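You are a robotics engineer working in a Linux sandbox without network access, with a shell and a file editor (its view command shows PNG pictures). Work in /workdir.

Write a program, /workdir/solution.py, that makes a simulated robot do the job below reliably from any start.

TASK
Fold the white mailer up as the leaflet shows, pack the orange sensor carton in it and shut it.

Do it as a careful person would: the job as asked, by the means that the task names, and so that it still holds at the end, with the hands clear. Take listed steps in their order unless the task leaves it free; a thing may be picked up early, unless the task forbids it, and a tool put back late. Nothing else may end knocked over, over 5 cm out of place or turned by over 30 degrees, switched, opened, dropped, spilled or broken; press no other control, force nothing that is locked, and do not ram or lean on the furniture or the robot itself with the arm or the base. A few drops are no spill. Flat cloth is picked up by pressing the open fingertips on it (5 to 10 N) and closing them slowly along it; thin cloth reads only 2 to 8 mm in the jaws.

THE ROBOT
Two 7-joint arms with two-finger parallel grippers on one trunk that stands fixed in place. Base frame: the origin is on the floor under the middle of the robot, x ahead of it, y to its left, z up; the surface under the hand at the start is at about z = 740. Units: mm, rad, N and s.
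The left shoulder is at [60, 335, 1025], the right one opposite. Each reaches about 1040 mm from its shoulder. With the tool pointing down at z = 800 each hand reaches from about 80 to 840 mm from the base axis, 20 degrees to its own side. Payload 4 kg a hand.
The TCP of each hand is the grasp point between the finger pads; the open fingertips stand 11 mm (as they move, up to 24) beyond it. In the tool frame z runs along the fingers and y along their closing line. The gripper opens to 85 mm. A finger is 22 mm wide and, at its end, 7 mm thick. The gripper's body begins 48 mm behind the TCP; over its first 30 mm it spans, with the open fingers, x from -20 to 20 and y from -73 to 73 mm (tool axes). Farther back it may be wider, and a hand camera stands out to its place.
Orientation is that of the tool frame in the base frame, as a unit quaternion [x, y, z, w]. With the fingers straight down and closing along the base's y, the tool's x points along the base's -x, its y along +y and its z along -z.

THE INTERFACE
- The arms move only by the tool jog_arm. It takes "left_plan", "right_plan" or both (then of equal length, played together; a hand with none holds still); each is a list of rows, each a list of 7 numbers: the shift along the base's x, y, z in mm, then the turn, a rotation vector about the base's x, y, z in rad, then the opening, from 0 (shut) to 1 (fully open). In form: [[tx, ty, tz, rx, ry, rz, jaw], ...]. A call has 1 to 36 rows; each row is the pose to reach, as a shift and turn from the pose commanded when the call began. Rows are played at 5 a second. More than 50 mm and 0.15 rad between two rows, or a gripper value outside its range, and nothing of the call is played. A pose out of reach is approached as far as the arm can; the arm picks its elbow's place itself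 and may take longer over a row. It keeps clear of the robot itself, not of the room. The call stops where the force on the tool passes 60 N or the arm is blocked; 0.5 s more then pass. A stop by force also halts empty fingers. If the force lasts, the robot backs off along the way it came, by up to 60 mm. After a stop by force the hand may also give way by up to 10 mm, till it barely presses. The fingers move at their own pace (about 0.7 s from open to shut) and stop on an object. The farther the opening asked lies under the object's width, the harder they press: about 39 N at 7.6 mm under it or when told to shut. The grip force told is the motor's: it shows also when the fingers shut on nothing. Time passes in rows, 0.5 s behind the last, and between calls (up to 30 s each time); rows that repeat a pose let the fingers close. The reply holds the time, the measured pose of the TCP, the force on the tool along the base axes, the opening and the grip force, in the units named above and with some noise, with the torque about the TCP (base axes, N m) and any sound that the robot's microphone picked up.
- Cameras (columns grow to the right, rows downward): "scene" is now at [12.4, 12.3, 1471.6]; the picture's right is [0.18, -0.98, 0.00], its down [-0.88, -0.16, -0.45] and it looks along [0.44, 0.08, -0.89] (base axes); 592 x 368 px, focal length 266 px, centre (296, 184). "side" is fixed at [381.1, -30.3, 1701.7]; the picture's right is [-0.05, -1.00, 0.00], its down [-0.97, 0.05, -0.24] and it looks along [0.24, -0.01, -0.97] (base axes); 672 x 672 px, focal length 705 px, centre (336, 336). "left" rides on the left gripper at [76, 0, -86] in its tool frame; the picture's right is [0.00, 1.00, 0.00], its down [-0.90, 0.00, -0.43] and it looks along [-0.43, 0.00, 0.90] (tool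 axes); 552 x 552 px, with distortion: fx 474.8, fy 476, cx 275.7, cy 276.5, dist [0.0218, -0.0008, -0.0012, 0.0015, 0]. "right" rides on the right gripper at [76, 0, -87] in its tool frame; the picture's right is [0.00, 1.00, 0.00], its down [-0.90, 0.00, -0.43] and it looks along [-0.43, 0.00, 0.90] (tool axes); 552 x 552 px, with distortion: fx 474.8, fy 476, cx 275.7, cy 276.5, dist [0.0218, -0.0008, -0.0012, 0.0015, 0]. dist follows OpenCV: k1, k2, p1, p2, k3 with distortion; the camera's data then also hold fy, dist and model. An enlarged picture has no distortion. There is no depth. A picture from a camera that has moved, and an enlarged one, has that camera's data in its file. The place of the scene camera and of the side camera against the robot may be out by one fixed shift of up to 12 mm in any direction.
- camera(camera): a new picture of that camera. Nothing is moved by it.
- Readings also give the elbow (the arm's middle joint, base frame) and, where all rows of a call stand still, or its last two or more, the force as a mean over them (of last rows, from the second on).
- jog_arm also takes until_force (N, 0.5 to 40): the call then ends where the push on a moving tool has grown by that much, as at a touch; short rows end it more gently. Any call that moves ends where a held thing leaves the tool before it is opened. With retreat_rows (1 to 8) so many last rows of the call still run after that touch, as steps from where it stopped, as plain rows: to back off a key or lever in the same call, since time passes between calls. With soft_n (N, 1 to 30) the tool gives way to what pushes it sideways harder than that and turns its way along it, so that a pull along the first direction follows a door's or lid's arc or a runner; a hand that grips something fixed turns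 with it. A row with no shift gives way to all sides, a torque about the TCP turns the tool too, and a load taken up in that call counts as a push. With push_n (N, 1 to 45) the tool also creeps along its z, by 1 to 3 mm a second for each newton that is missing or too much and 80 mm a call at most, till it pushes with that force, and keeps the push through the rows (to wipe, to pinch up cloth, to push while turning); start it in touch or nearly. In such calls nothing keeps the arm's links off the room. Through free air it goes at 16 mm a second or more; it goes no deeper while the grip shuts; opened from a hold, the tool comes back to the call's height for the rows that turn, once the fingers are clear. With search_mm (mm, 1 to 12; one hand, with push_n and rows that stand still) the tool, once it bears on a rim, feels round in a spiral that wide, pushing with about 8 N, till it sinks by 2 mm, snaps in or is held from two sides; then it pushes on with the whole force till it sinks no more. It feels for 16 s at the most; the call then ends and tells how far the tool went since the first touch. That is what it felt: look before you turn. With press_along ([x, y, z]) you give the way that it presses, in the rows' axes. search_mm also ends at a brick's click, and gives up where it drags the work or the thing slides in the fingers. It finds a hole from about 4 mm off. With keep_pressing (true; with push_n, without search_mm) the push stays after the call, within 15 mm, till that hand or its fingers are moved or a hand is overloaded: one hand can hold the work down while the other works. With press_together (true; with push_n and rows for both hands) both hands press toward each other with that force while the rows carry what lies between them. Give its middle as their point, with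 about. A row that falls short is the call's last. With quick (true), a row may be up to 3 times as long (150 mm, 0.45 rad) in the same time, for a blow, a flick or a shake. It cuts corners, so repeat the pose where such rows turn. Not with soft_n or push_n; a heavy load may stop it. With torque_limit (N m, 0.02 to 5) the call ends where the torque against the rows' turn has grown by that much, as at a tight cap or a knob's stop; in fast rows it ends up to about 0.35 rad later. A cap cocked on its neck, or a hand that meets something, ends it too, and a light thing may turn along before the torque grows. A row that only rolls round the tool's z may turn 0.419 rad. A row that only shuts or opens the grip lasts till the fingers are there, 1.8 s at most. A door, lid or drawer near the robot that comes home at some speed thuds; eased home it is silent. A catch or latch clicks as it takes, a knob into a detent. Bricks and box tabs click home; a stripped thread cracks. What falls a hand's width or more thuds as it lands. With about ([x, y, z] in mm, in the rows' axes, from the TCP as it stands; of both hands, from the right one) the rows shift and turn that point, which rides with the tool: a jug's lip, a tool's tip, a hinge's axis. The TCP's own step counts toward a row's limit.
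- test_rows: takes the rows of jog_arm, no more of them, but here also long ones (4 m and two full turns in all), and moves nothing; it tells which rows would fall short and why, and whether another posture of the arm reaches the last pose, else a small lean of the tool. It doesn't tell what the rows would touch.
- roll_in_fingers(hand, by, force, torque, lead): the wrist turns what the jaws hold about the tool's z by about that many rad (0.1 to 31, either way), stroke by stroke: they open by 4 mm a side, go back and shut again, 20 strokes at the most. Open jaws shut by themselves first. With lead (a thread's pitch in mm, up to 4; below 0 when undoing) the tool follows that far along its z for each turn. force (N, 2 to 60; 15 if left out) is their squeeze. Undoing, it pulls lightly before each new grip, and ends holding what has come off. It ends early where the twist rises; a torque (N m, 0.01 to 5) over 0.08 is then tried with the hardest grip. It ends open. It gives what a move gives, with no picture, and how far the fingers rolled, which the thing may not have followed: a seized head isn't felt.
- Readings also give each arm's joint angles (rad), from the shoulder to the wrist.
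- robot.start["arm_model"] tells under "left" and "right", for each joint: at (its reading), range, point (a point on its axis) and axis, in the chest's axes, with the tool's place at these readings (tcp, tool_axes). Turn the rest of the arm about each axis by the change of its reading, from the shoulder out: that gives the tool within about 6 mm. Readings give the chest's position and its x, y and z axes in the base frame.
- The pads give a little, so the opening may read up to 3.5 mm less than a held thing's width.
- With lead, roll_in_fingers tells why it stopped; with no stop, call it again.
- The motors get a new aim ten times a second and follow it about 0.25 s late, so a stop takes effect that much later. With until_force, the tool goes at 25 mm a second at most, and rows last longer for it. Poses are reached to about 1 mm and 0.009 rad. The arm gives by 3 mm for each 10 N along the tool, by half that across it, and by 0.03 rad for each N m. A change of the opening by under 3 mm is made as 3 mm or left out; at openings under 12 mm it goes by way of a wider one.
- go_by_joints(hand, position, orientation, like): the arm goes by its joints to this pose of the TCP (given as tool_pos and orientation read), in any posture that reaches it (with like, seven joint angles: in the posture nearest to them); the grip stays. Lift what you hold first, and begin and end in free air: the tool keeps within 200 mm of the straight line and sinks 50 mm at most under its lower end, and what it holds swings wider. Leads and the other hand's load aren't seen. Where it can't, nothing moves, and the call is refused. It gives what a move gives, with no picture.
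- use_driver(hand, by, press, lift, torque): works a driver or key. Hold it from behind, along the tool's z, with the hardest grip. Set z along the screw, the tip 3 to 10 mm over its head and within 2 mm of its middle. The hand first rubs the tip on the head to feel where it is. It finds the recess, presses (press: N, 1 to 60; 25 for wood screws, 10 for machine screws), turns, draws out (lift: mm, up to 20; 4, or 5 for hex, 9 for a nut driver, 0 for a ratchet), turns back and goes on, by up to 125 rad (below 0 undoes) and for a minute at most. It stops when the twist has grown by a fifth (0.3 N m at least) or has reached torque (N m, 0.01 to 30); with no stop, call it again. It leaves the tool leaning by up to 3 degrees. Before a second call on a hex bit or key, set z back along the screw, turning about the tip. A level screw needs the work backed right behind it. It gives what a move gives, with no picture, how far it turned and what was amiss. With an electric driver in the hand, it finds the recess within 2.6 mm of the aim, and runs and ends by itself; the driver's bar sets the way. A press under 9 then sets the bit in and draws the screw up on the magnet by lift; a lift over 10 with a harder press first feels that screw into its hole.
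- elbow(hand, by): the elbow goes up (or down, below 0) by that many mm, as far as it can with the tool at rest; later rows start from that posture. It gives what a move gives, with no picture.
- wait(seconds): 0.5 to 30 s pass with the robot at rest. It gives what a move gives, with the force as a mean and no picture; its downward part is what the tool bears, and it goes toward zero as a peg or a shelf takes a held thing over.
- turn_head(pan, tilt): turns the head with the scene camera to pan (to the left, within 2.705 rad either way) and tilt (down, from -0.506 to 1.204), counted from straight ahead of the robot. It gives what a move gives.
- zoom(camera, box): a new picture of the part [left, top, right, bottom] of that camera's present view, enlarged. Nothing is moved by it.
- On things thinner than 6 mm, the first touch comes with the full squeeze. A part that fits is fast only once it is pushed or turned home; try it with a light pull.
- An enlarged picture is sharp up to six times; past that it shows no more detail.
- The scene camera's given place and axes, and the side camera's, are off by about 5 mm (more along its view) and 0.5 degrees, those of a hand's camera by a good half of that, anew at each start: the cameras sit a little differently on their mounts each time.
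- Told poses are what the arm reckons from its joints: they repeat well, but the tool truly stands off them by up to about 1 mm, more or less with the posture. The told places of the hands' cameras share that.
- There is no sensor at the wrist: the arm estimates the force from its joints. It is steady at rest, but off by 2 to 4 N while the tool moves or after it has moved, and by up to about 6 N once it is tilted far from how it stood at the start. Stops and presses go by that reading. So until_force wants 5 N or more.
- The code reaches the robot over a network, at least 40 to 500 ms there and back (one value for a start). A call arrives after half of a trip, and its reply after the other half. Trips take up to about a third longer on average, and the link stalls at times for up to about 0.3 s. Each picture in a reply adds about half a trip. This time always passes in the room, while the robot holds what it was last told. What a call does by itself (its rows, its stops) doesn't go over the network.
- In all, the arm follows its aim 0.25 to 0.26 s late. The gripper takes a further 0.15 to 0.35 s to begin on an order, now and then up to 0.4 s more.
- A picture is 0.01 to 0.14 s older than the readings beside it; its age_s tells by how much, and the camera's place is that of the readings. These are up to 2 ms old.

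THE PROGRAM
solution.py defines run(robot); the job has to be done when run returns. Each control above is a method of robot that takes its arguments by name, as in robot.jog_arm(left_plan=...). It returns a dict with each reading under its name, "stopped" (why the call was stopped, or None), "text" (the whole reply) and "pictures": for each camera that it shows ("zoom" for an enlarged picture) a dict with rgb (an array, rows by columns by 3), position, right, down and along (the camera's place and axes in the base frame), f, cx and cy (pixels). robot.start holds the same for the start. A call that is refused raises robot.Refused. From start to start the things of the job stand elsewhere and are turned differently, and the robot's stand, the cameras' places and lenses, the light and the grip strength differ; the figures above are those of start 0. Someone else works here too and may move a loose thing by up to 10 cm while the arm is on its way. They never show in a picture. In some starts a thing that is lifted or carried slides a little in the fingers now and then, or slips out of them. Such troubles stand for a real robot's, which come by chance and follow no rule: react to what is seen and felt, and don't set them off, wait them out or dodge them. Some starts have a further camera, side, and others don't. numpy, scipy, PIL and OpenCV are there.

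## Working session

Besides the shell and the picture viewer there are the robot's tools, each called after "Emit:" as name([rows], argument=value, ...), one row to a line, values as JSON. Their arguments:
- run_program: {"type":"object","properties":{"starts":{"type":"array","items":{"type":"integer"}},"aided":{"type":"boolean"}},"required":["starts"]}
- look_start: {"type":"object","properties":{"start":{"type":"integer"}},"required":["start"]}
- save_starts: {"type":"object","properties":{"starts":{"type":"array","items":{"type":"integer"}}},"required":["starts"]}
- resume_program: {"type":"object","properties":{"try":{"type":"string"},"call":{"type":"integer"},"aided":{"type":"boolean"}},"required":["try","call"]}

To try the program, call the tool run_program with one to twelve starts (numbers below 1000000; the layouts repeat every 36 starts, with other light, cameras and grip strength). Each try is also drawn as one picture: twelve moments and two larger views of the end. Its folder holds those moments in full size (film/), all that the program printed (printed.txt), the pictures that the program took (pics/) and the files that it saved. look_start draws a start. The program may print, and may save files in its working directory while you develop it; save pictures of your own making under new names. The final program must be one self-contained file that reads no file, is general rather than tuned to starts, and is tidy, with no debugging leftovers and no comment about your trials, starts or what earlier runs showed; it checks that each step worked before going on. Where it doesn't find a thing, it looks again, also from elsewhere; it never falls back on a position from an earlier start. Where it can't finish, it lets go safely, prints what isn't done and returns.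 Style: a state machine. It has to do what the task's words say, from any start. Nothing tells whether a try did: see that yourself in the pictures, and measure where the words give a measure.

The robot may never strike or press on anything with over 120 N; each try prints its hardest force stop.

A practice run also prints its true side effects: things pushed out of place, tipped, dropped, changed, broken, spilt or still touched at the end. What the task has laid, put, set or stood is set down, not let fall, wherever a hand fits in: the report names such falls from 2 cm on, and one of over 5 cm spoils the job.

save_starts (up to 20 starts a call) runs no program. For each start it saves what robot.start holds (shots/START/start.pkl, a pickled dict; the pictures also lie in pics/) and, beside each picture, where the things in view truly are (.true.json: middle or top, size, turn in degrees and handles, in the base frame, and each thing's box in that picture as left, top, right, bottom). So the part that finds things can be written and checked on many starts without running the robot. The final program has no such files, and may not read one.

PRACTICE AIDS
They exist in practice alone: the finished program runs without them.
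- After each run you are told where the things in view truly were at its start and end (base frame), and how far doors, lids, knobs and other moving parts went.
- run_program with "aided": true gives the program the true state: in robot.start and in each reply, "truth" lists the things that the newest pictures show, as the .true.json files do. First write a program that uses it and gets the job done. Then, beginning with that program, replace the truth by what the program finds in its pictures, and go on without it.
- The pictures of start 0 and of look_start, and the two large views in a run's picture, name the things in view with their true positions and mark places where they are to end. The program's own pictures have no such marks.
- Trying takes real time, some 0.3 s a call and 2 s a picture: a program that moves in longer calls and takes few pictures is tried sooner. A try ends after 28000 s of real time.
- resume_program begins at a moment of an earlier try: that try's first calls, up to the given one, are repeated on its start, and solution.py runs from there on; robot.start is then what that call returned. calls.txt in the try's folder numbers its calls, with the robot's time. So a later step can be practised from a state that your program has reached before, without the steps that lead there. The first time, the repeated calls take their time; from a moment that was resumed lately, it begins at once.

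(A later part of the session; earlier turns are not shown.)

```bash
cd /workdir; grep -v RESUME runs/068_start165/log.txt | sed 's/@[-0-9.,]* //; s/L[fb]e=[0-9.]* //g; s/R[fb]e=[0-9.]* //g; s/ m[0-9.]*\/J[0-9]//' | cut -c1-200 | head -90
```

```text
== 271 616 LOCK_SIDE 1
  272 622 L(2 -1 1|30.1) R(1 -2 0|30.1)  l[-55 -55 111] fr=85.8 ba=87.0 tu=4.5 Lo=48.3 Li=24.4 Ro=47.8 Ri=26.1 T=0.0 Z=741.0 t0 
  glance err 0.5,0.4,-0.3 {} share 0.90 views 1 cpu 0.1
  274 625 L(2 -0 0|2.9) R(1 -2 1|30.1)  l[-55 -53  32] fr=88.0 ba=86.7 tu=4.5 Lo=48.2 Li=24.4 Ro=47.8 Ri=26.1 T=0.0 Z=742.0 t0 
  275 627 L(-3 4 22|3.2) R(1 -2 0|30.1)  l[-55 -52  32] fr=88.9 ba=86.7 tu=4.5 Lo=48.2 Li=24.4 Ro=47.8 Ri=26.1 T=0.0 Z=742.0 t0 
  glance err 0.5,1.0,-0.2 {} share 0.90 views 1 cpu 0.1
  277 631 L(-2 3 22|2.9) R(1 -2 -0|0.0)  r[185 -10 130] fr=88.6 ba=86.7 tu=4.5 Lo=48.2 Li=24.4 Ro=47.8 Ri=26.0 T=0.0 Z=742.0 t0 
  278 633 L(-2 3 20|2.9) R(-0 -5 3|0.0)  r[ 90 -10  68] fr=88.5 ba=86.7 tu=4.5 Lo=48.2 Li=24.4 Ro=90.6 Rr=14.3 Ri=52.9 T=0.0 Z=741.0 t0 
  279 634 L(-2 3 22|2.9) R(0 -4 5|0.0)  r[ 85 -10  65] fr=88.5 ba=86.7 tu=4.5 Lo=48.2 Li=24.4 Ro=90.5 Rr=17.3 Ri=67.7 T=0.0 Z=741.0 t0 
  280 635 L(-1 3 20|2.9) R(-0 -4 11|0.0)  r[ 81 -10  62] fr=88.5 ba=86.7 tu=4.5 Lo=48.2 Li=24.4 Ro=90.5 Rr=52.1 Ri=42.6 T=0.0 Z=741.0 t0 
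  281 636 L(-2 4 22|2.9) R(-1 -6 12|0.0)  r[79 -9 58] fr=88.5 ba=86.7 tu=4.5 Lo=48.2 Li=24.4 Ro=90.6 Rr=86.9 Ri=29.7 T=0.0 Z=741.0 t0 
  282 637 L(-1 4 21|2.9) R(-2 -7 20|0.0)  r[ 79 -10  57] fr=88.5 ba=86.7 tu=4.5 Lo=48.2 Li=24.4 Ro=90.6 Rr=94.3 Ri=28.1 T=0.0 Z=741.0 t0 
  283 644 L(-1 4 20|2.9) R(-2 -6 21|0.0)  fr=88.4 ba=86.7 tu=4.5 Lo=48.1 Li=24.4 Ro=90.6 Rr=94.8 Ri=28.0 T=0.0 Z=741.0 t0 
  284 647 L(-2 4 21|2.9) R(-0 -0 -0|0.0)  r[170 -10 130] fr=88.5 ba=86.6 tu=4.5 Lo=48.1 Li=24.4 Ro=52.0 Rr=55.1 Ri=28.1 T=0.0 Z=742.0 t0 
  285 651 L(-1 2 21|2.9) R(1 -1 -0|62.4)  r[188 -12 122] fr=88.4 ba=86.6 tu=4.5 Lo=48.1 Li=24.4 Ro=52.0 Rr=55.1 Ri=28.1 T=0.0 Z=742.0 t0 
  286 652 L(-2 2 21|2.9) R(1 -1 0|62.4)  r[188 -12  61] fr=88.5 ba=86.6 tu=4.5 Lo=48.1 Li=24.4 Ro=52.0 Rr=55.1 Ri=28.1 T=0.0 Z=742.0 t0 
  287 656 L(-1 2 20|2.9) R(1 -1 1|62.4)  r[ 86 -12  51] fr=88.4 ba=86.6 tu=4.5 Lo=48.1 Li=24.3 Ro=71.6 Rr=66.3 Ri=35.5 T=0.0 Z=742.0 t0 
  288 658 L(-1 2 23|2.9) R(2 -1 0|52.5)  r[ 82 -12  51] fr=88.3 ba=86.6 tu=4.5 Lo=48.1 Li=24.3 Ro=68.7 Rr=69.1 Ri=39.2 T=0.0 Z=742.0 t0 
  289 659 L(-1 2 22|2.9) R(-2 0 8|50.9)  r[ 81 -13  49] fr=88.1 ba=86.8 tu=4.5 Lo=48.1 Li=24.3 Ro=73.5 Rr=53.4 Ri=66.2 T=0.0 Z=741.0 t0 
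  290 661 L(-1 2 22|2.9) R(-2 1 6|47.2)  r[ 78 -13  47] fr=88.1 ba=88.4 tu=4.5 Lo=48.1 Li=24.3 Ro=78.4 Rr=51.8 Ri=68.4 T=0.0 Z=741.0 t0 
  291 662 L(-1 2 23|2.9) R(1 -2 1|37.6)  r[ 75 -13  42] fr=88.2 ba=89.0 tu=4.5 Lo=48.1 Li=24.3 Ro=87.0 Rr=70.7 Ri=52.2 T=0.0 Z=742.0 t0 ['stopped in row 2 (right hand): the held thing left the tool; t
  292 663 L(-1 2 23|2.9) R(-1 -2 0|37.6)  r[ 75 -12  42] fr=88.1 ba=89.0 tu=4.5 Lo=48.1 Li=24.3 Ro=87.0 Rr=71.1 Ri=52.1 T=0.0 Z=742.0 t0 
  293 664 L(-1 2 22|2.9) R(1 -0 2|37.6)  r[ 75 -12  26] fr=88.1 ba=89.0 tu=4.5 Lo=48.1 Li=24.3 Ro=87.2 Rr=85.2 Ri=55.2 T=0.0 Z=742.0 t0 
  294 666 L(-0 2 22|2.9) R(2 -1 2|29.1)  r[ 77 -12  22] fr=88.1 ba=89.0 tu=4.5 Lo=48.1 Li=24.3 Ro=89.2 Rr=88.9 Ri=61.2 T=0.0 Z=742.0 t0 
  295 668 L(-0 2 22|2.9) R(-0 -0 -0|20.8)  r[ 81 -12  20] fr=88.1 ba=89.0 tu=4.5 Lo=48.1 Li=24.3 Ro=88.9 Rr=91.7 Ri=70.5 T=0.0 Z=741.0 t0 
  296 669 L(-1 2 21|2.9) R(1 2 0|17.9)  r[ 82 -12  21] fr=88.4 ba=89.0 tu=4.5 Lo=48.1 Li=24.3 Ro=88.8 Rr=83.9 Ri=82.3 T=0.0 Z=742.0 t0 
  297 670 L(-1 1 21|3.2) R(1 -3 -4|9.1)  r[ 86 -12  23] fr=88.8 ba=88.9 tu=4.5 Lo=48.1 Li=24.3 Ro=90.0 Rr=71.7 Ri=108.4 T=1.0 Z=742.0 t1 
  298 671 L(-0 0 21|3.2) R(1 5 1|9.1)  r[ 86 -12  23] fr=88.7 ba=88.9 tu=4.5 Lo=48.1 Li=24.3 Ro=89.9 Rr=71.5 Ri=108.6 T=1.0 Z=742.0 t1 
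  299 673 L(-1 0 22|2.9) R(1 3 -1|15.2)  r[ 90 -11  22] fr=88.3 ba=88.9 tu=4.5 Lo=48.1 Li=24.3 Ro=89.7 Rr=76.7 Ri=103.6 T=0.0 Z=742.0 t0 
  300 674 L(-1 0 23|2.9) R(1 4 1|15.2)  r[ 90 -11  15] fr=88.2 ba=88.9 tu=4.5 Lo=48.1 Li=24.3 Ro=89.6 Rr=83.0 Ri=97.5 T=0.0 Z=742.0 t0 ['heard: click']
  301 677 L(-1 0 22|2.9) R(2 -1 -0|30.4)  r[ 84 -12  89] fr=88.5 ba=88.9 tu=4.5 Lo=48.1 Li=24.3 Ro=89.5 Rr=82.6 Ri=96.6 T=0.0 Z=742.0 t0 
  302 681 L(-1 1 22|2.9) R(1 -0 -0|0.0)  r[82 -9 95] fr=88.5 ba=88.9 tu=4.5 Lo=48.1 Li=24.3 Ro=89.5 Rr=82.6 Ri=96.6 T=1.0 Z=742.0 t1 
  303 682 L(-1 0 21|2.9) R(1 -0 -0|0.0)  r[ 82 -10  64] fr=88.5 ba=88.9 tu=4.5 Lo=48.1 Li=24.3 Ro=89.5 Rr=82.6 Ri=96.6 T=1.0 Z=742.0 t1 
  304 683 L(0 -1 20|2.9) R(-3 0 21|0.0)  r[ 81 -10  57] fr=88.2 ba=88.9 tu=4.5 Lo=48.1 Li=24.3 Ro=90.4 Rr=92.4 Ri=86.8 T=0.0 Z=741.0 t0 
  305 684 L(-0 -1 20|2.9) R(0 -1 -1|0.0)  r[ 83 -10 111] fr=88.3 ba=88.9 tu=4.5 Lo=48.1 Li=24.3 Ro=89.5 Rr=92.6 Ri=86.6 T=0.0 Z=742.0 t0 
== 305 684 WITHDRAW
  306 688 L(1 -0 1|28.0) R(0 -1 -1|0.0)  l[-74 -56 114] fr=88.3 ba=88.9 tu=4.4 Lo=48.1 Li=24.3 Ro=89.5 Rr=92.6 Ri=86.6 T=0.0 Z=741.0 t0 
  307 692 L(0 -0 0|30.7) R(1 -1 -1|30.1)  l[-419  -17  276] r[380 -13 276] m0.75/J6 fr=88.3 ba=88.9 tu=4.4 Lo=48.1 Li=24.3 Ro=89.5 Rr=92.6 Ri=86.6 T=0.0 Z=741.0 t0 
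== 307 692 INSPECT
  mailer err -0.0,1.2,-0.3 {} share 0.94,0.94 views 1 cpu 0.8
->  LOCK_SIDE 1 fr=87.3 ba=90.0 li=-2.5 tu=5.1 Lo=46.9 Lr=3.1 Li=24.1 Ro=89.5 Rr=92.0 Ri=87.0 T=0.0 Z=741.0 
== 309 692 LOCK_SIDE -1
  310 699 L(-0 -1 -0|30.7) R(1 -1 -0|30.1)  r[ 56 -55 111] fr=88.3 ba=88.9 tu=4.4 Lo=48.1 Li=24.3 Ro=89.5 Rr=92.6 Ri=86.6 T=0.0 Z=741.0 t0 
  glance err 0.0,0.8,-0.3 {} share 0.97 views 1 cpu 0.1
  312 702 L(-0 -1 -0|30.7) R(1 -1 -1|2.9)  r[ 54 -52  31] fr=88.4 ba=88.9 tu=4.4 Lo=48.1 Li=24.3 Ro=89.5 Rr=92.6 Ri=86.6 T=0.0 Z=742.0 t0 
  313 704 L(-0 -1 -0|30.7) R(-3 -4 22|3.2)  r[ 54 -52  31] fr=89.1 ba=88.9 tu=4.4 Lo=48.0 Li=24.3 Ro=89.5 Rr=92.6 Ri=86.6 T=0.0 Z=742.0 t0 
  glance err 0.7,0.5,0.1 {} share 0.97 views 1 cpu 0.1
  315 708 L(0 -1 1|0.0) R(-2 -4 21|2.9)  l[-185  -10  129] fr=89.3 ba=89.0 tu=4.4 Lo=48.0 Li=24.3 Ro=89.5 Rr=92.6 Ri=86.7 T=0.0 Z=742.0 t0 
  316 710 L(-1 5 3|0.0) R(-1 -2 21|2.9)  l[-90  -9  68] fr=89.2 ba=89.0 tu=4.4 Lo=90.5 Lr=15.3 Li=50.3 Ro=89.5 Rr=92.6 Ri=86.7 T=0.0 Z=742.0 t0 
  317 711 L(1 3 5|0.0) R(-1 -2 21|2.9)  l[-85  -9  65] fr=89.2 ba=89.0 tu=4.4 Lo=90.5 Lr=20.1 Li=63.0 Ro=89.5 Rr=92.6 Ri=86.7 T=0.0 Z=742.0 t0 
  318 712 L(-1 3 10|0.0) R(-1 -3 20|2.9)  l[-82  -9  63] fr=89.2 ba=89.0 tu=4.4 Lo=90.5 Lr=44.7 Li=47.2 Ro=89.5 Rr=92.6 Ri=86.7 T=0.0 Z=741.0 t0 
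  319 713 L(-0 3 10|0.0) R(-2 -5 24|2.9)  l[-79  -9  58] fr=89.2 ba=89.0 tu=4.4 Lo=90.5 Lr=84.7 Li=27.9 Ro=89.5 Rr=92.6 Ri=86.7 T=0.0 Z=741.0 t0 
  320 714 L(-2 5 19|0.0) R(-2 -5 23|2.9)  l[-79  -8  57] fr=89.2 ba=89.0 tu=4.4 Lo=90.5 Lr=92.8 Li=26.2 Ro=89.5 Rr=92.6 Ri=86.7 T=0.0 Z=741.0 t0 
  321 721 L(-2 5 20|0.0) R(-1 -4 22|2.9)  fr=89.2 ba=89.0 tu=4.4 Lo=90.5 Lr=94.5 Li=25.9 Ro=89.5 Rr=92.6 Ri=86.7 T=0.0 Z=741.0 t0 
  322 724 L(2 -1 0|0.0) R(-2 -4 22|2.9)  l[-170  -10  131] fr=89.2 ba=89.0 tu=4.4 Lo=52.0 Lr=54.7 Li=25.9 Ro=89.5 Rr=92.6 Ri=86.7 T=0.0 Z=742.0 t0 
  323 728 L(2 -0 -1|62.4) R(-2 -4 22|2.9)  l[-189  -12  122] fr=89.2 ba=89.0 tu=4.4 Lo=52.0 Lr=54.7 Li=25.9 Ro=89.5 Rr=92.6 Ri=86.7 T=0.0 Z=742.0 t0 
  324 730 L(1 -1 0|62.4) R(-2 -4 24|2.9)  l[-188  -11   62] fr=89.2 ba=89.0 tu=4.4 Lo=52.0 Lr=54.7 Li=25.9 Ro=89.5 Rr=92.6 Ri=86.7 T=1.0 Z=742.0 t1 
  325 734 L(2 1 1|62.4) R(-2 -3 23|2.9)  l[-86 -11  52] fr=89.2 ba=89.0 tu=4.4 Lo=74.3 Lr=65.9 Li=32.0 Ro=89.5 Rr=92.6 Ri=86.7 T=0.0 Z=742.0 t0 
  326 736 L(2 0 -0|52.5) R(-1 -3 22|2.9)  l[-82 -11  52] fr=89.2 ba=89.0 tu=4.4 Lo=69.4 Lr=70.1 Li=36.9 Ro=89.5 Rr=92.6 Ri=86.7 T=0.0 Z=742.0 t0 
  327 737 L(-1 2 7|50.9) R(-1 -3 23|2.9)  l[-82 -11  50] fr=89.1 ba=89.0 tu=4.4 Lo=72.8 Lr=57.6 Li=61.3 Ro=89.5 Rr=92.6 Ri=86.7 T=0.0 Z=741.0 t0 
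  328 739 L(1 -1 1|44.5) R(-1 -3 22|2.9)  l[-79 -11  46] fr=89.0 ba=89.2 tu=4.4 Lo=79.3 Lr=64.6 Li=56.7 Ro=89.5 Rr=92.6 Ri=86.7 T=0.0 Z=742.0 t0 ['stopped in row 2 (left hand): the held thing left the
  329 740 L(3 -1 4|44.5) R(-1 -3 22|2.9)  l[-79 -11  45] fr=88.9 ba=89.2 tu=4.4 Lo=79.5 Lr=64.0 Li=57.8 Ro=89.5 Rr=92.6 Ri=86.7 T=0.0 Z=742.0 t0 
  330 741 L(0 -0 1|38.1) R(-1 -3 22|2.9)  l[-75 -12  42] fr=88.9 ba=89.2 tu=4.4 Lo=87.0 Lr=74.6 Li=47.6 Ro=89.5 Rr=92.5 Ri=86.7 T=0.0 Z=742.0 t0 
  331 743 L(1 -1 1|38.1) R(-1 -2 22|2.9)  l[-75 -12  26] fr=88.9 ba=89.2 tu=4.4 Lo=87.4 Lr=87.7 Li=51.0 Ro=89.5 Rr=92.5 Ri=86.7 T=0.0 Z=742.0 t0 
  332 744 L(-1 -0 1|30.4) R(-1 -3 22|2.9)  l[-76 -12  22] fr=88.9 ba=89.2 tu=4.4 Lo=89.1 Lr=91.1 Li=57.2 Ro=89.5 Rr=92.5 Ri=86.7 T=0.0 Z=742.0 t0 
  333 746 L(0 2 1|20.8) R(-1 -3 22|2.9)  l[-81 -12  21] fr=88.9 ba=89.2 tu=4.4 Lo=89.1 Lr=91.0 Li=71.4 Ro=89.5 Rr=92.5 Ri=86.7 T=0.0 Z=742.0 t0 
  334 747 L(-0 -3 -2|17.6) R(-1 -4 23|2.9)  l[-83 -12  21] fr=88.9 ba=89.2 tu=4.4 Lo=88.8 Lr=82.3 Li=84.8 Ro=89.5 Rr=92.5 Ri=86.7 T=0.0 Z=742.0 t0 
  335 748 L(0 2 -2|9.1) R(-0 -3 22|2.9)  l[-86 -12  23] fr=89.2 ba=89.2 tu=4.4 Lo=90.0 Lr=71.3 Li=108.9 Ro=89.5 Rr=92.5 Ri=86.7 T=1.0 Z=742.0 t1 
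  336 749 L(0 -5 2|9.1) R(-0 -3 22|2.9)  l[-86 -12  23] fr=89.2 ba=89.2 tu=4.4 Lo=89.9 Lr=71.2 Li=108.9 Ro=89.5 Rr=92.5 Ri=86.7 T=1.0 Z=742.0 t1 
  337 751 L(-0 -4 1|14.4) R(-0 -2 22|2.9)  l[-89 -11  22] fr=89.2 ba=89.2 tu=4.4 Lo=89.8 Lr=75.9 Li=104.3 Ro=89.5 Rr=92.5 Ri=86.7 T=1.0 Z=742.0 t1 
  338 752 L(1 -4 2|14.1) R(-0 -2 22|2.9)  l[-90 -11  13] fr=89.0 ba=89.2 tu=4.4 Lo=89.6 Lr=83.1 Li=97.3 Ro=89.5 Rr=92.5 Ri=86.7 T=0.0 Z=742.0 t0 ['heard: click']
  339 754 L(0 -1 0|30.4) R(-0 -2 22|2.9)  l[-85 -12  90] fr=89.1 ba=89.2 tu=4.4 Lo=89.5 Lr=82.4 Li=96.7 Ro=89.5 Rr=92.5 Ri=86.7 T=1.0 Z=742.0 t1 
  340 758 L(2 -1 0|0.0) R(-0 -2 21|2.9)  l[-81 -10  95] fr=89.2 ba=89.2 tu=4.4 Lo=89.5 Lr=82.4 Li=96.7 Ro=89.5 Rr=92.5 Ri=86.7 T=1.0 Z=742.0 t1 
  341 759 L(0 -1 0|0.0) R(0 -2 21|2.9)  l[-83 -10  64] fr=89.2 ba=89.2 tu=4.4 Lo=89.5 Lr=82.4 Li=96.7 Ro=89.5 Rr=92.5 Ri=86.7 T=1.0 Z=742.0 t1 
  342 760 L(-3 2 22|0.0) R(1 -2 20|2.9)  l[-82  -9  57] fr=88.6 ba=89.2 tu=4.4 Lo=90.5 Lr=93.1 Li=86.1 Ro=89.5 Rr=92.5 Ri=86.7 T=0.0 Z=741.0 t0 
  343 762 L(0 0 -0|0.0) R(-0 -2 21|2.9)  l[-83 -10 111] fr=88.9 ba=89.2 tu=4.4 Lo=89.5 Lr=93.3 Li=85.9 Ro=89.5 Rr=92.5 Ri=86.7 T=1.0 Z=742.0 t1 
== 343 762 WITHDRAW
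  344 765 L(0 0 -0|0.0) R(1 -0 -1|28.0)  r[ 74 -55 115] fr=88.9 ba=89.2 tu=4.4 Lo=89.5 Lr=93.3 Li=85.9 Ro=89.5 Rr=92.5 Ri=86.7 T=0.0 Z=741.0 t0 
  345 769 L(0 -2 0|30.1) R(1 0 -1|30.7)  l[-421  -17  277] r[380 -18 276] m0.76/J6 fr=88.9 ba=89.2 tu=4.4 Lo=89.5 Lr=93.3 Li=85.9 Ro=89.5 Rr=92.5 Ri=86.7 T=0.0 Z=741.0 t0 
== 345 769 INSPECT
  mailer err 0.1,1.2,0.6 {} share 0.89,0.89 views 1 cpu 0.7
->  LOCK_SIDE -1 fr=88.0 ba=90.6 li=-2.7 tu=5.3 Lo=89.5 Lr=92.0 Li=87.0 Ro=89.5 Rr=92.0 Ri=87.0 T=0.0 Z=741.0 
```

Emit:
resume_program(try="runs/065_start165", call=305, aided=true)

```text
start 165: the program ran to its end; ended at 934 s after 95 calls; force stops 0; side effects: mailer on the floor; picture: runs/069_start165/film.png
truly, at the start (base frame, mm): white mailer middle [607.0, -163.0, 741.0], turned -79.0 degrees; orange sensor carton middle [477.0, 64.0, 754.0], turned -38.0 degrees; white mailer inside top [611.0, -162.0, 743.0], turned -79.0 degrees; white mailer right front ear middle [551.0, -283.0, 741.0], turned to -0.0 degrees (shut 90.0, open 0.0); white mailer right wall top middle [635.0, -307.0, 741.0], turned to -0.0 degrees (shut 90.0, open 0.0); white mailer right inner wall middle [641.0, -337.0, 741.0], turned to -0.0 degrees (shut 90.0, open 0.0); white mailer right outer wall middle [629.0, -277.0, 741.0], turned to -0.0 degrees (shut 90.0, open 0.0); white mailer front wall middle [529.0, -178.0, 741.0], turned to 0.0 degrees (shut 90.0, open 0.0); white mailer right back ear middle [703.0, -253.0, 741.0], turned to 0.0 degrees (shut 90.0, open 0.0); white mailer back wall middle [684.0, -148.0, 741.0], turned to -0.0 degrees (shut 90.0, open 0.0); white mailer left front ear middle [510.0, -73.0, 741.0], turned to -0.0 degrees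 (shut 90.0, open 0.0); white mailer left inner wall middle [573.0, 11.0, 741.0], turned to -0.0 degrees (shut 90.0, open 0.0); white mailer right lid wing middle [779.0, -228.0, 741.0], turned to 0.0 degrees (shut 90.0, open 0.0); white mailer left wall top middle [578.0, -19.0, 741.0], turned to -0.0 degrees (shut 90.0, open 0.0); white mailer left outer wall middle [584.0, -49.0, 741.0], turned to -0.0 degrees (shut 90.0, open 0.0); white mailer lid middle [760.0, -133.0, 741.0], turned to -0.0 degrees (shut 90.0, open 0.0)
truly, at the end (base frame, mm): white mailer middle [466.0, -141.0, 1.0], turned 125.0 degrees; orange sensor carton middle [655.0, 90.0, 754.0], turned -23.0 degrees; white mailer inside top [462.0, -143.0, 3.0], turned 125.0 degrees
truly, parts that move: white mailer right front ear turns from 90 (shut) to 0 (open) degrees: -0 at the start, -0 to 108.1 on the way, 88.1 at the end; white mailer right wall top turns from 90 (shut) to 0 (open) degrees: -0 at the start, -0.1 to 69.5 on the way, 0.9 at the end; white mailer right inner wall turns from 90 (shut) to 0 (open) degrees: -0 at the start, -0 to 133.4 on the way, 124.4 at the end; white mailer right outer wall turns from 90 (shut) to 0 (open) degrees: -0 at the start, -3 to 90.5 on the way, -2.4 at the end; white mailer front wall turns from 90 (shut) to 0 (open) degrees: 0 at the start, 0 to 92.2 on the way, 82.3 at the end; white mailer right back ear turns from 90 (shut) to 0 (open) degrees: 0 at the start, 0 to 0 on the way, 0 at the end; white mailer back wall turns from 90 (shut) to 0 (open) degrees: -0 at the start, -0 to 91.2 on the way, 78.1 at the end; white mailer left front ear turns from 90 (shut) to 0 (open) degrees: -0 at the start, -0 to 90.6 on the way, 80.3 at the end
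Setback while trying to roll a side wall over into its slot: the tab did not click home
Setback while trying to roll a side wall over into its slot: the tab did not click home
Setback while trying to see how the mailer stands: the mailer is not to be made out
Setback while trying to see how the mailer stands: the mailer is not to be made out
Setback while trying to see how the mailer stands: the mailer is not to be made out
Setback while trying to see how the mailer stands: the mailer is not to be made out
Setback while trying to see how the mailer stands: the mailer is not to be made out
Not done: see how the mailer stands; roll a side wall over into its slot; pack the carton; bend the wings and the tuck flap; shut the lid
t=925 LOCK_SIDE 1 {'LOCK_SIDE(1,)': 2, 'INSPECT()': 6} @466.0,-141.0,125.0 fr=82.3 ba=78.1 tu=3.0 Lfe=80.3 Lbe=90.0 Lo=47.7 Li=23.1 Rfe=88.1 Ro=-2.4 Ri=124.4 T=0.0 Z=1.0
```

```bash
cd /workdir; grep -v RESUME runs/069_start165/log.txt | sed 's/L[fb]e=[0-9.]* //g; s/Lo=[0-9.]* Li=[0-9.]* //;  s/ m[0-9.]*\/J[0-9]//' | cut -c1-230 | head -80
```

```text
== 307 690 LOCK_SIDE 1
  308 696 L(2 0 -0|30.7) R(1 -1 -1|30.1)  l[-55 -54 111] @437.0,-20.0,-91.0 fr=89.4 ba=88.2 tu=4.4 Rfe=90.1 Ro=52.1 Rr=46.3 Ri=63.7 T=0.0 Z=741.0 t0 
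  glance err 0.8,0.4,0.6 {Rbe:(90,0),Rr:(55,46)} share 0.86 views 1 cpu 0.1
  310 699 L(0 -0 1|2.9) R(1 -1 -1|30.1)  l[-55 -53  32] @436.0,-20.0,-90.0 fr=88.7 ba=88.1 tu=4.4 Rfe=90.1 Ro=52.1 Rr=46.3 Ri=63.7 T=0.0 Z=741.0 t0 
  311 700 L(-4 4 24|2.9) R(1 -1 -1|30.1)  l[-55 -52  32] @437.0,-20.0,-90.0 fr=89.2 ba=88.0 tu=4.4 Rfe=90.1 Ro=52.1 Rr=46.3 Ri=63.6 T=0.0 Z=742.0 t0 
  glance err 0.8,0.4,-0.2 {Rbe:(90,0),Rr:(54,46)} share 0.83 views 1 cpu 0.1
  313 706 L(-2 3 22|2.9) R(0 -1 1|62.1)  r[204 -13 135] @437.0,-20.0,-91.0 fr=88.9 ba=88.0 tu=4.4 Rfe=90.1 Ro=52.1 Rr=46.3 Ri=63.6 T=0.0 Z=742.0 t0 
  314 707 L(-2 3 20|2.9) R(1 -2 0|62.1)  r[188 -12 122] @437.0,-20.0,-91.0 fr=88.8 ba=88.0 tu=4.4 Rfe=90.1 Ro=52.1 Rr=46.3 Ri=63.6 T=0.0 Z=742.0 t0 
  315 708 L(-2 2 22|2.9) R(1 -1 -1|62.1)  r[189 -12  61] @437.0,-21.0,-91.0 fr=88.8 ba=88.0 tu=4.4 Rfe=90.1 Ro=52.1 Rr=46.3 Ri=63.6 T=0.0 Z=742.0 t0 
  316 712 L(-3 2 22|2.9) R(2 -2 0|62.1)  r[ 86 -12  52] @437.0,-21.0,-91.0 fr=88.8 ba=88.0 tu=4.4 Rfe=90.1 Ro=58.4 Rr=46.4 Ri=63.6 T=0.0 Z=742.0 t0 
  317 714 L(-2 2 23|2.9) R(0 -3 1|57.6)  r[ 84 -12  53] @438.0,-21.0,-91.0 fr=88.7 ba=88.0 tu=4.4 Rfe=90.1 Ro=64.3 Rr=21.6 Ri=88.9 T=0.0 Z=741.0 t0 
  318 716 L(-2 1 22|2.9) R(1 3 2|56.3)  r[ 80 -12  48] @438.0,-21.0,-91.0 fr=88.7 ba=90.0 tu=4.4 Rfe=90.1 Ro=71.7 Rr=15.9 Ri=103.7 T=0.0 Z=742.0 t0 
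  319 716 L(-2 1 21|2.9) R(0 0 5|56.3)  r[ 79 -12  48] @438.0,-21.0,-91.0 fr=88.6 ba=90.6 tu=4.4 Rfe=90.1 Ro=72.5 Rr=15.8 Ri=103.8 T=0.0 Z=741.0 t0 
  320 718 L(-2 1 22|2.9) R(-2 -5 7|56.3)  r[ 77 -12  48] @438.0,-21.0,-91.0 fr=88.6 ba=90.6 tu=4.4 Rfe=90.1 Ro=75.0 Rr=14.2 Ri=103.9 T=0.0 Z=741.0 t0 
  321 719 L(3 2 21|3.5) R(-4 4 16|52.5)  r[ 71 -11  37] @438.0,-21.0,-91.0 fr=90.6 ba=90.6 tu=4.4 Rfe=108.1 Ro=82.4 Rr=6.2 Ri=115.7 T=0.0 Z=741.0 t0 
  322 720 L(4 2 20|3.5) R(-2 6 18|52.0)  r[ 71 -11  35] @438.0,-21.0,-91.0 fr=90.9 ba=90.6 tu=4.4 Rfe=107.2 Ro=82.9 Rr=6.1 Ri=116.7 T=0.0 Z=741.0 t0 
  323 722 L(2 2 21|3.5) R(-1 10 15|51.5)  r[ 73 -10  33] @438.0,-21.0,-91.0 fr=90.6 ba=90.6 tu=4.4 Rfe=100.2 Ro=80.9 Rr=6.5 Ri=117.9 T=0.0 Z=741.0 t0 
  324 722 L(2 -0 24|3.5) R(1 13 10|51.5)  r[ 75 -11  33] @438.0,-22.0,-91.0 fr=90.6 ba=90.6 tu=4.4 Rfe=98.6 Ro=81.1 Rr=6.8 Ri=118.2 T=0.0 Z=741.0 t0 
  325 724 L(1 -3 22|3.5) R(1 13 7|51.5)  r[ 77 -11  33] @438.0,-25.0,-91.0 fr=90.2 ba=90.5 tu=4.4 Rfe=90.4 Ro=81.0 Rr=6.7 Ri=118.6 T=0.0 Z=741.0 t0 
  326 726 L(2 -7 21|3.5) R(1 16 10|51.2)  r[ 79 -11  32] @438.0,-27.0,-91.0 fr=89.9 ba=90.6 tu=4.4 Rfe=88.8 Ro=81.5 Rr=6.5 Ri=119.5 T=0.0 Z=741.0 t0 
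  327 726 L(2 -8 21|3.5) R(-0 19 10|50.9)  r[ 79 -11  31] @438.0,-28.0,-91.0 fr=89.8 ba=90.6 tu=4.4 Rfe=88.8 Ro=81.7 Rr=6.4 Ri=119.9 T=0.0 Z=741.0 t0 
  328 728 L(2 -8 23|3.5) R(-0 18 16|49.9)  r[ 79 -11  25] @438.0,-28.0,-92.0 fr=89.6 ba=90.7 tu=4.4 Rfe=88.8 Ro=82.6 Rr=4.3 Ri=122.9 T=0.0 Z=741.0 t0 
  329 729 L(-1 -7 22|3.2) R(1 7 0|49.6)  r[ 79 -11  26] @438.0,-28.0,-92.0 fr=89.5 ba=90.8 tu=4.4 Rfe=88.9 Ro=83.1 Rr=4.4 Ri=123.3 T=1.0 Z=742.0 t1 
  330 730 L(-2 -7 22|3.2) R(2 10 0|49.6)  r[ 79 -12  26] @438.0,-29.0,-92.0 fr=89.5 ba=90.8 tu=4.4 Rfe=88.9 Ro=83.3 Rr=4.4 Ri=123.5 T=2.0 Z=743.0 t2 
  331 731 L(-1 -10 23|3.2) R(2 16 0|49.9)  r[ 80 -12  26] @438.0,-30.0,-92.0 fr=89.5 ba=90.8 tu=4.4 Rfe=88.9 Ro=83.3 Rr=4.5 Ri=123.6 T=1.0 Z=743.0 t1 
  332 732 L(-0 -10 22|3.2) R(1 18 0|49.6)  r[ 81 -12  25] @438.0,-31.0,-92.0 fr=89.5 ba=90.8 tu=4.4 Rfe=88.9 Ro=83.4 Rr=4.5 Ri=123.6 T=1.0 Z=742.0 t1 
  333 734 L(1 -10 22|3.5) R(0 16 11|48.0)  r[ 81 -11  22] @438.0,-31.0,-92.0 fr=89.3 ba=90.9 tu=4.4 Rfe=89.0 Ro=84.4 Rr=4.0 Ri=126.1 T=0.0 Z=741.0 t0 
  334 736 L(-2 -8 22|3.2) R(2 5 -1|47.7)  r[ 81 -12  24] @438.0,-31.0,-92.0 fr=89.3 ba=91.0 tu=4.4 Rfe=89.0 Ro=85.1 Rr=2.3 Ri=128.3 T=2.0 Z=744.0 t2 
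  335 737 L(-2 -8 22|3.2) R(1 7 -1|46.7)  r[ 80 -12  25] @438.0,-31.0,-92.0 fr=89.4 ba=91.0 tu=4.4 Rfe=89.1 Ro=85.4 Ri=130.5 T=2.0 Z=744.0 t2 
  336 738 L(-2 -12 20|3.2) R(1 16 -0|46.7)  r[ 81 -13  24] @438.0,-31.0,-92.0 fr=89.4 ba=91.0 tu=4.4 Rfe=89.1 Ro=85.5 Ri=130.8 T=2.0 Z=743.0 t2 
  337 739 L(-2 -12 22|3.2) R(1 18 -0|46.4)  r[ 82 -13  23] @438.0,-32.0,-92.0 fr=89.5 ba=91.0 tu=4.4 Rfe=89.1 Ro=85.6 Ri=130.5 T=2.0 Z=743.0 t2 
  338 741 L(-0 -13 22|3.2) R(1 15 -2|40.8)  r[ 82 -12  16] @438.0,-32.0,-92.0 fr=89.2 ba=91.2 tu=4.4 Rfe=89.2 Ro=87.6 Rr=4.3 Ri=133.4 T=1.0 Z=742.0 t1 
  339 742 L(-0 -8 22|3.2) R(1 1 -1|14.7)  r[ 91 -12  12] @440.0,-28.0,-91.0 fr=91.7 ba=90.2 tu=4.4 Rfe=90.0 Ro=90.5 Rr=49.2 Ri=123.8 T=4.0 Z=746.0 t4 ['stopped in row 1 (right hand): the held thing left the tool; the commanded pos
  340 744 L(1 -6 22|2.9) R(1 -1 -0|30.4)  r[ 86 -12  91] @441.0,-27.0,-91.0 fr=87.5 ba=88.8 tu=4.4 Rfe=89.3 Ro=52.1 Rr=27.7 Ri=78.3 T=0.0 Z=742.0 t0 
SETBACK the tab did not click home
== 340 744 WITHDRAW
  341 746 L(1 -5 22|2.9) R(1 -0 -0|30.4)  r[ 86 -13 187] @441.0,-27.0,-91.0 fr=87.5 ba=88.8 tu=4.4 Rfe=89.3 Ro=52.1 Rr=27.7 Ri=78.3 T=0.0 Z=742.0 t0 
  342 749 L(2 -1 0|28.0) R(1 -1 -0|30.4)  l[-74 -56 110] @440.0,-24.0,-91.0 fr=87.6 ba=88.8 tu=4.4 Rfe=89.3 Ro=52.1 Rr=27.7 Ri=78.3 T=0.0 Z=741.0 t0 
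  343 754 L(1 -1 1|30.7) R(1 -1 -0|30.4)  l[-392  -22  263] r[354 -15 269] m0.77/J4 @440.0,-24.0,-91.0 fr=87.6 ba=88.8 tu=4.4 Rfe=89.3 Ro=52.0 Rr=27.7 Ri=78.3 T=0.0 Z=741.0 t0 
  344 755 L(0 -1 1|30.7) R(2 -1 -1|30.4)  l[-421  -19  277] r[379 -16 277] m0.75/J6 @440.0,-24.0,-91.0 fr=87.6 ba=88.8 tu=4.4 Rfe=89.3 Ro=52.0 Rr=27.7 Ri=78.3 T=0.0 Z=741.0 t0 
== 344 755 INSPECT
  mailer err 0.1,0.6,0.6 {Rbe:(90,0),Rr:(55,28),Ri:(58,78)} share 0.84,0.84,0.85 views 1 cpu 3.3
->  LOCK_SIDE 1 @440.6,-24.1,-90.4 fr=86.8 ba=89.6 li=-3.1 tu=5.4 Lo=46.8 Lr=3.0 Li=23.6 Rfe=89.9 Rbe=90.1 Ro=46.2 Rr=54.8 Ri=57.9 T=0.0 Z=741.0 
== 346 755 LOCK_SIDE 1
  347 764 L(2 -0 -0|30.7) R(1 -1 -1|30.4)  l[-56 -55 110] @440.0,-24.0,-91.0 fr=87.6 ba=88.8 tu=4.4 Rfe=89.3 Ro=52.0 Rr=27.7 Ri=78.3 T=0.0 Z=741.0 t0 
  glance err 0.5,0.9,0.8 {Rbe:(90,0),Rr:(54,28),Ri:(57,78)} share 0.85 views 1 cpu 0.1
  349 768 L(2 -1 1|2.9) R(1 -1 -1|30.4)  l[-55 -52  33] @441.0,-23.0,-90.0 fr=88.4 ba=88.4 tu=4.4 Rfe=89.3 Ro=52.0 Rr=27.7 Ri=78.3 T=0.0 Z=742.0 t0 
  350 770 L(-1 3 22|3.2) R(1 -1 -1|30.4)  l[-54 -51  32] @441.0,-23.0,-90.0 fr=89.2 ba=88.4 tu=4.3 Rfe=89.3 Ro=52.0 Rr=27.7 Ri=78.3 T=0.0 Z=742.0 t0 
  glance err 1.3,1.4,0.1 {Rbe:(90,0),Rr:(53,28),Ri:(58,78)} share 0.85 views 1 cpu 0.1
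  352 775 L(-1 3 21|2.9) R(1 -1 -1|62.4)  r[204 -13 135] @442.0,-24.0,-90.0 fr=89.1 ba=88.4 tu=4.3 Rfe=89.3 Ro=52.0 Rr=27.6 Ri=78.2 T=0.0 Z=742.0 t0 
  353 776 L(-0 1 22|2.9) R(1 -0 -0|62.4)  r[188 -12 121] @442.0,-24.0,-90.0 fr=88.9 ba=88.4 tu=4.3 Rfe=89.3 Ro=52.0 Rr=27.6 Ri=78.2 T=0.0 Z=742.0 t0 
  354 777 L(-0 1 22|2.9) R(1 -0 0|62.4)  r[189 -12  61] @442.0,-24.0,-90.0 fr=88.9 ba=88.4 tu=4.3 Rfe=89.3 Ro=52.0 Rr=27.6 Ri=78.2 T=0.0 Z=742.0 t0 
  355 781 L(-0 1 21|2.9) R(1 -2 1|62.4)  r[ 86 -11  51] @442.0,-24.0,-90.0 fr=88.8 ba=88.4 tu=4.3 Rfe=89.3 Ro=58.1 Rr=27.6 Ri=78.3 T=0.0 Z=742.0 t0 
  356 782 L(-0 1 21|2.9) R(0 -1 -1|56.8)  r[ 83 -12  52] @442.0,-24.0,-90.0 fr=89.1 ba=88.4 tu=4.3 Rfe=89.3 Ro=65.2 Rr=6.4 Ri=99.2 T=0.0 Z=742.0 t0 
  357 784 L(-0 1 21|2.9) R(1 3 -1|56.3)  r[ 81 -12  46] @442.0,-24.0,-90.0 fr=90.0 ba=88.9 tu=4.3 Rfe=89.3 Ro=69.5 Rr=15.4 Ri=104.2 T=1.0 Z=743.0 t1 
  358 785 L(-0 0 21|3.2) R(2 -2 -0|56.3)  r[ 80 -11  45] @443.0,-24.0,-90.0 fr=90.0 ba=89.2 tu=4.3 Rfe=89.3 Ro=71.0 Rr=14.8 Ri=104.3 T=1.0 Z=743.0 t1 
  359 786 L(-0 0 21|3.2) R(2 -3 2|56.3)  r[ 75 -11  47] @443.0,-24.0,-90.0 fr=89.8 ba=89.2 tu=4.3 Rfe=89.3 Ro=76.3 Rr=9.9 Ri=104.0 T=1.0 Z=743.0 t1 
  360 788 L(0 0 21|3.2) R(1 -2 10|53.1)  r[ 74 -10  35] @443.0,-24.0,-90.0 fr=88.5 ba=89.4 tu=4.3 Rfe=89.3 Ro=79.3 Rr=7.5 Ri=115.5 T=0.0 Z=741.0 t0 
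  361 789 L(0 0 20|3.2) R(-0 0 14|52.8)  r[ 73 -10  33] @443.0,-24.0,-90.0 fr=88.5 ba=89.5 tu=4.3 Rfe=89.3 Ro=80.0 Rr=6.2 Ri=117.4 T=0.0 Z=741.0 t0 
  362 790 L(0 1 21|3.2) R(1 8 12|52.0)  r[ 73 -10  32] @443.0,-24.0,-90.0 fr=88.4 ba=89.8 tu=4.3 Rfe=89.3 Ro=80.5 Rr=6.1 Ri=118.0 T=0.0 Z=741.0 t0 
  363 791 L(-1 -2 22|2.9) R(2 9 9|52.0)  r[ 76 -10  32] @443.0,-27.0,-90.0 fr=88.2 ba=89.9 tu=4.3 Rfe=89.3 Ro=80.8 Rr=5.5 Ri=119.2 T=0.0 Z=741.0 t0 
  364 792 L(-1 -3 22|2.9) R(3 12 5|52.0)  r[ 76 -10  32] @443.0,-27.0,-90.0 fr=88.2 ba=89.8 tu=4.3 Rfe=88.4 Ro=80.8 Rr=5.5 Ri=119.4 T=0.0 Z=741.0 t0 
  365 794 L(0 -7 24|3.2) R(2 16 9|51.5)  r[ 79 -10  31] @443.0,-31.0,-91.0 fr=88.2 ba=89.8 tu=4.3 Rfe=88.5 Ro=81.0 Rr=5.1 Ri=120.0 T=0.0 Z=741.0 t0 
  366 794 L(0 -8 22|3.2) R(3 19 8|51.2)  r[ 80 -11  30] @443.0,-31.0,-91.0 fr=88.3 ba=89.8 tu=4.3 Rfe=88.5 Ro=81.1 Rr=5.1 Ri=120.2 T=0.0 Z=741.0 t0 
  367 796 L(0 -8 22|3.2) R(1 17 16|51.2)  r[ 79 -11  25] @443.0,-32.0,-91.0 fr=88.3 ba=89.9 tu=4.3 Rfe=88.6 Ro=81.9 Rr=3.2 Ri=122.7 T=0.0 Z=741.0 t0 
  368 797 L(0 -7 23|3.2) R(1 5 -1|50.9)  r[ 80 -12  26] @443.0,-32.0,-91.0 fr=88.3 ba=90.0 tu=4.3 Rfe=88.6 Ro=82.3 Rr=3.2 Ri=123.1 T=0.0 Z=742.0 t0 
  369 798 L(0 -7 23|3.2) R(1 8 -0|50.9)  r[ 80 -12  26] @443.0,-32.0,-91.0 fr=88.3 ba=90.0 tu=4.3 Rfe=88.6 Ro=82.4 Rr=3.1 Ri=123.1 T=1.0 Z=742.0 t1 
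  370 799 L(-1 -8 23|3.2) R(2 16 -0|50.9)  r[ 81 -12  26] @442.0,-33.0,-92.0 fr=88.3 ba=90.0 tu=4.3 Rfe=88.6 Ro=82.4 Rr=3.1 Ri=123.2 T=0.0 Z=742.0 t0 
  371 800 L(-0 -9 23|3.2) R(2 17 -0|50.9)  r[ 81 -12  25] @442.0,-33.0,-92.0 fr=88.3 ba=90.0 tu=4.3 Rfe=88.6 Ro=82.4 Rr=3.1 Ri=123.2 T=0.0 Z=742.0 t0 
  372 802 L(0 -9 22|3.2) R(-1 15 14|49.9)  r[ 81 -12  24] @442.0,-33.0,-92.0 fr=88.3 ba=90.0 tu=4.3 Rfe=88.7 Ro=82.8 Rr=3.1 Ri=124.0 T=0.0 Z=741.0 t0 
  373 803 L(-1 -8 22|3.2) R(1 4 -1|49.6)  r[ 80 -12  25] @443.0,-33.0,-91.0 fr=88.4 ba=90.1 tu=4.3 Rfe=88.8 Ro=83.7 Ri=127.0 T=1.0 Z=743.0 t1 
  374 804 L(-1 -7 22|3.2) R(1 7 -1|49.6)  r[ 80 -12  26] @443.0,-33.0,-92.0 fr=88.5 ba=90.1 tu=4.3 Rfe=88.8 Ro=83.7 Ri=127.1 T=1.0 Z=743.0 t1 
  375 806 L(-1 -8 22|3.2) R(2 15 -1|49.6)  r[ 80 -13  24] @443.0,-33.0,-92.0 fr=88.5 ba=90.1 tu=4.3 Rfe=88.8 Ro=83.7 Ri=127.1 T=1.0 Z=742.0 t1 
  376 807 L(1 -10 22|3.2) R(2 18 -1|49.6)  r[ 81 -13  24] @442.0,-34.0,-92.0 fr=88.6 ba=90.1 tu=4.3 Rfe=88.8 Ro=83.7 Ri=127.1 T=1.0 Z=742.0 t1 
  377 808 L(2 -11 20|3.2) R(-0 16 9|48.3)  r[ 82 -12  22] @442.0,-35.0,-92.0 fr=88.5 ba=90.2 tu=4.3 Rfe=88.8 Ro=83.9 Ri=127.0 T=0.0 Z=741.0 t0 
  378 810 L(1 -12 22|3.2) R(-1 13 -12|51.5)  r[ 78 -16  88] @444.0,-46.0,-93.0 fr=92.2 ba=88.5 tu=4.3 Rfe=89.0 Ro=77.2 Rr=2.6 Ri=118.7 T=21.0 Z=777.0 t21 
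SETBACK the tab did not click home
== 378 810 WITHDRAW
  379 812 L(2 -17 20|2.9) R(-0 15 -21|53.6)  r[ 76 -16 180] @443.0,-42.0,-96.0 fr=88.5 ba=88.4 tu=4.3 Rfe=88.1 Ro=-3.0 Rr=15.1 Ri=133.3 T=57.0 Z=821.0 t57 
  380 816 L(2 -0 0|28.0) R(-0 -0 -0|50.4)  l[-76 -58 103] @444.0,-70.0,-93.0 fr=82.2 ba=88.1 tu=4.3 Rfe=88.1 Ro=11.9 Rr=14.7 Ri=124.8 T=59.0 Z=826.0 t59 
```

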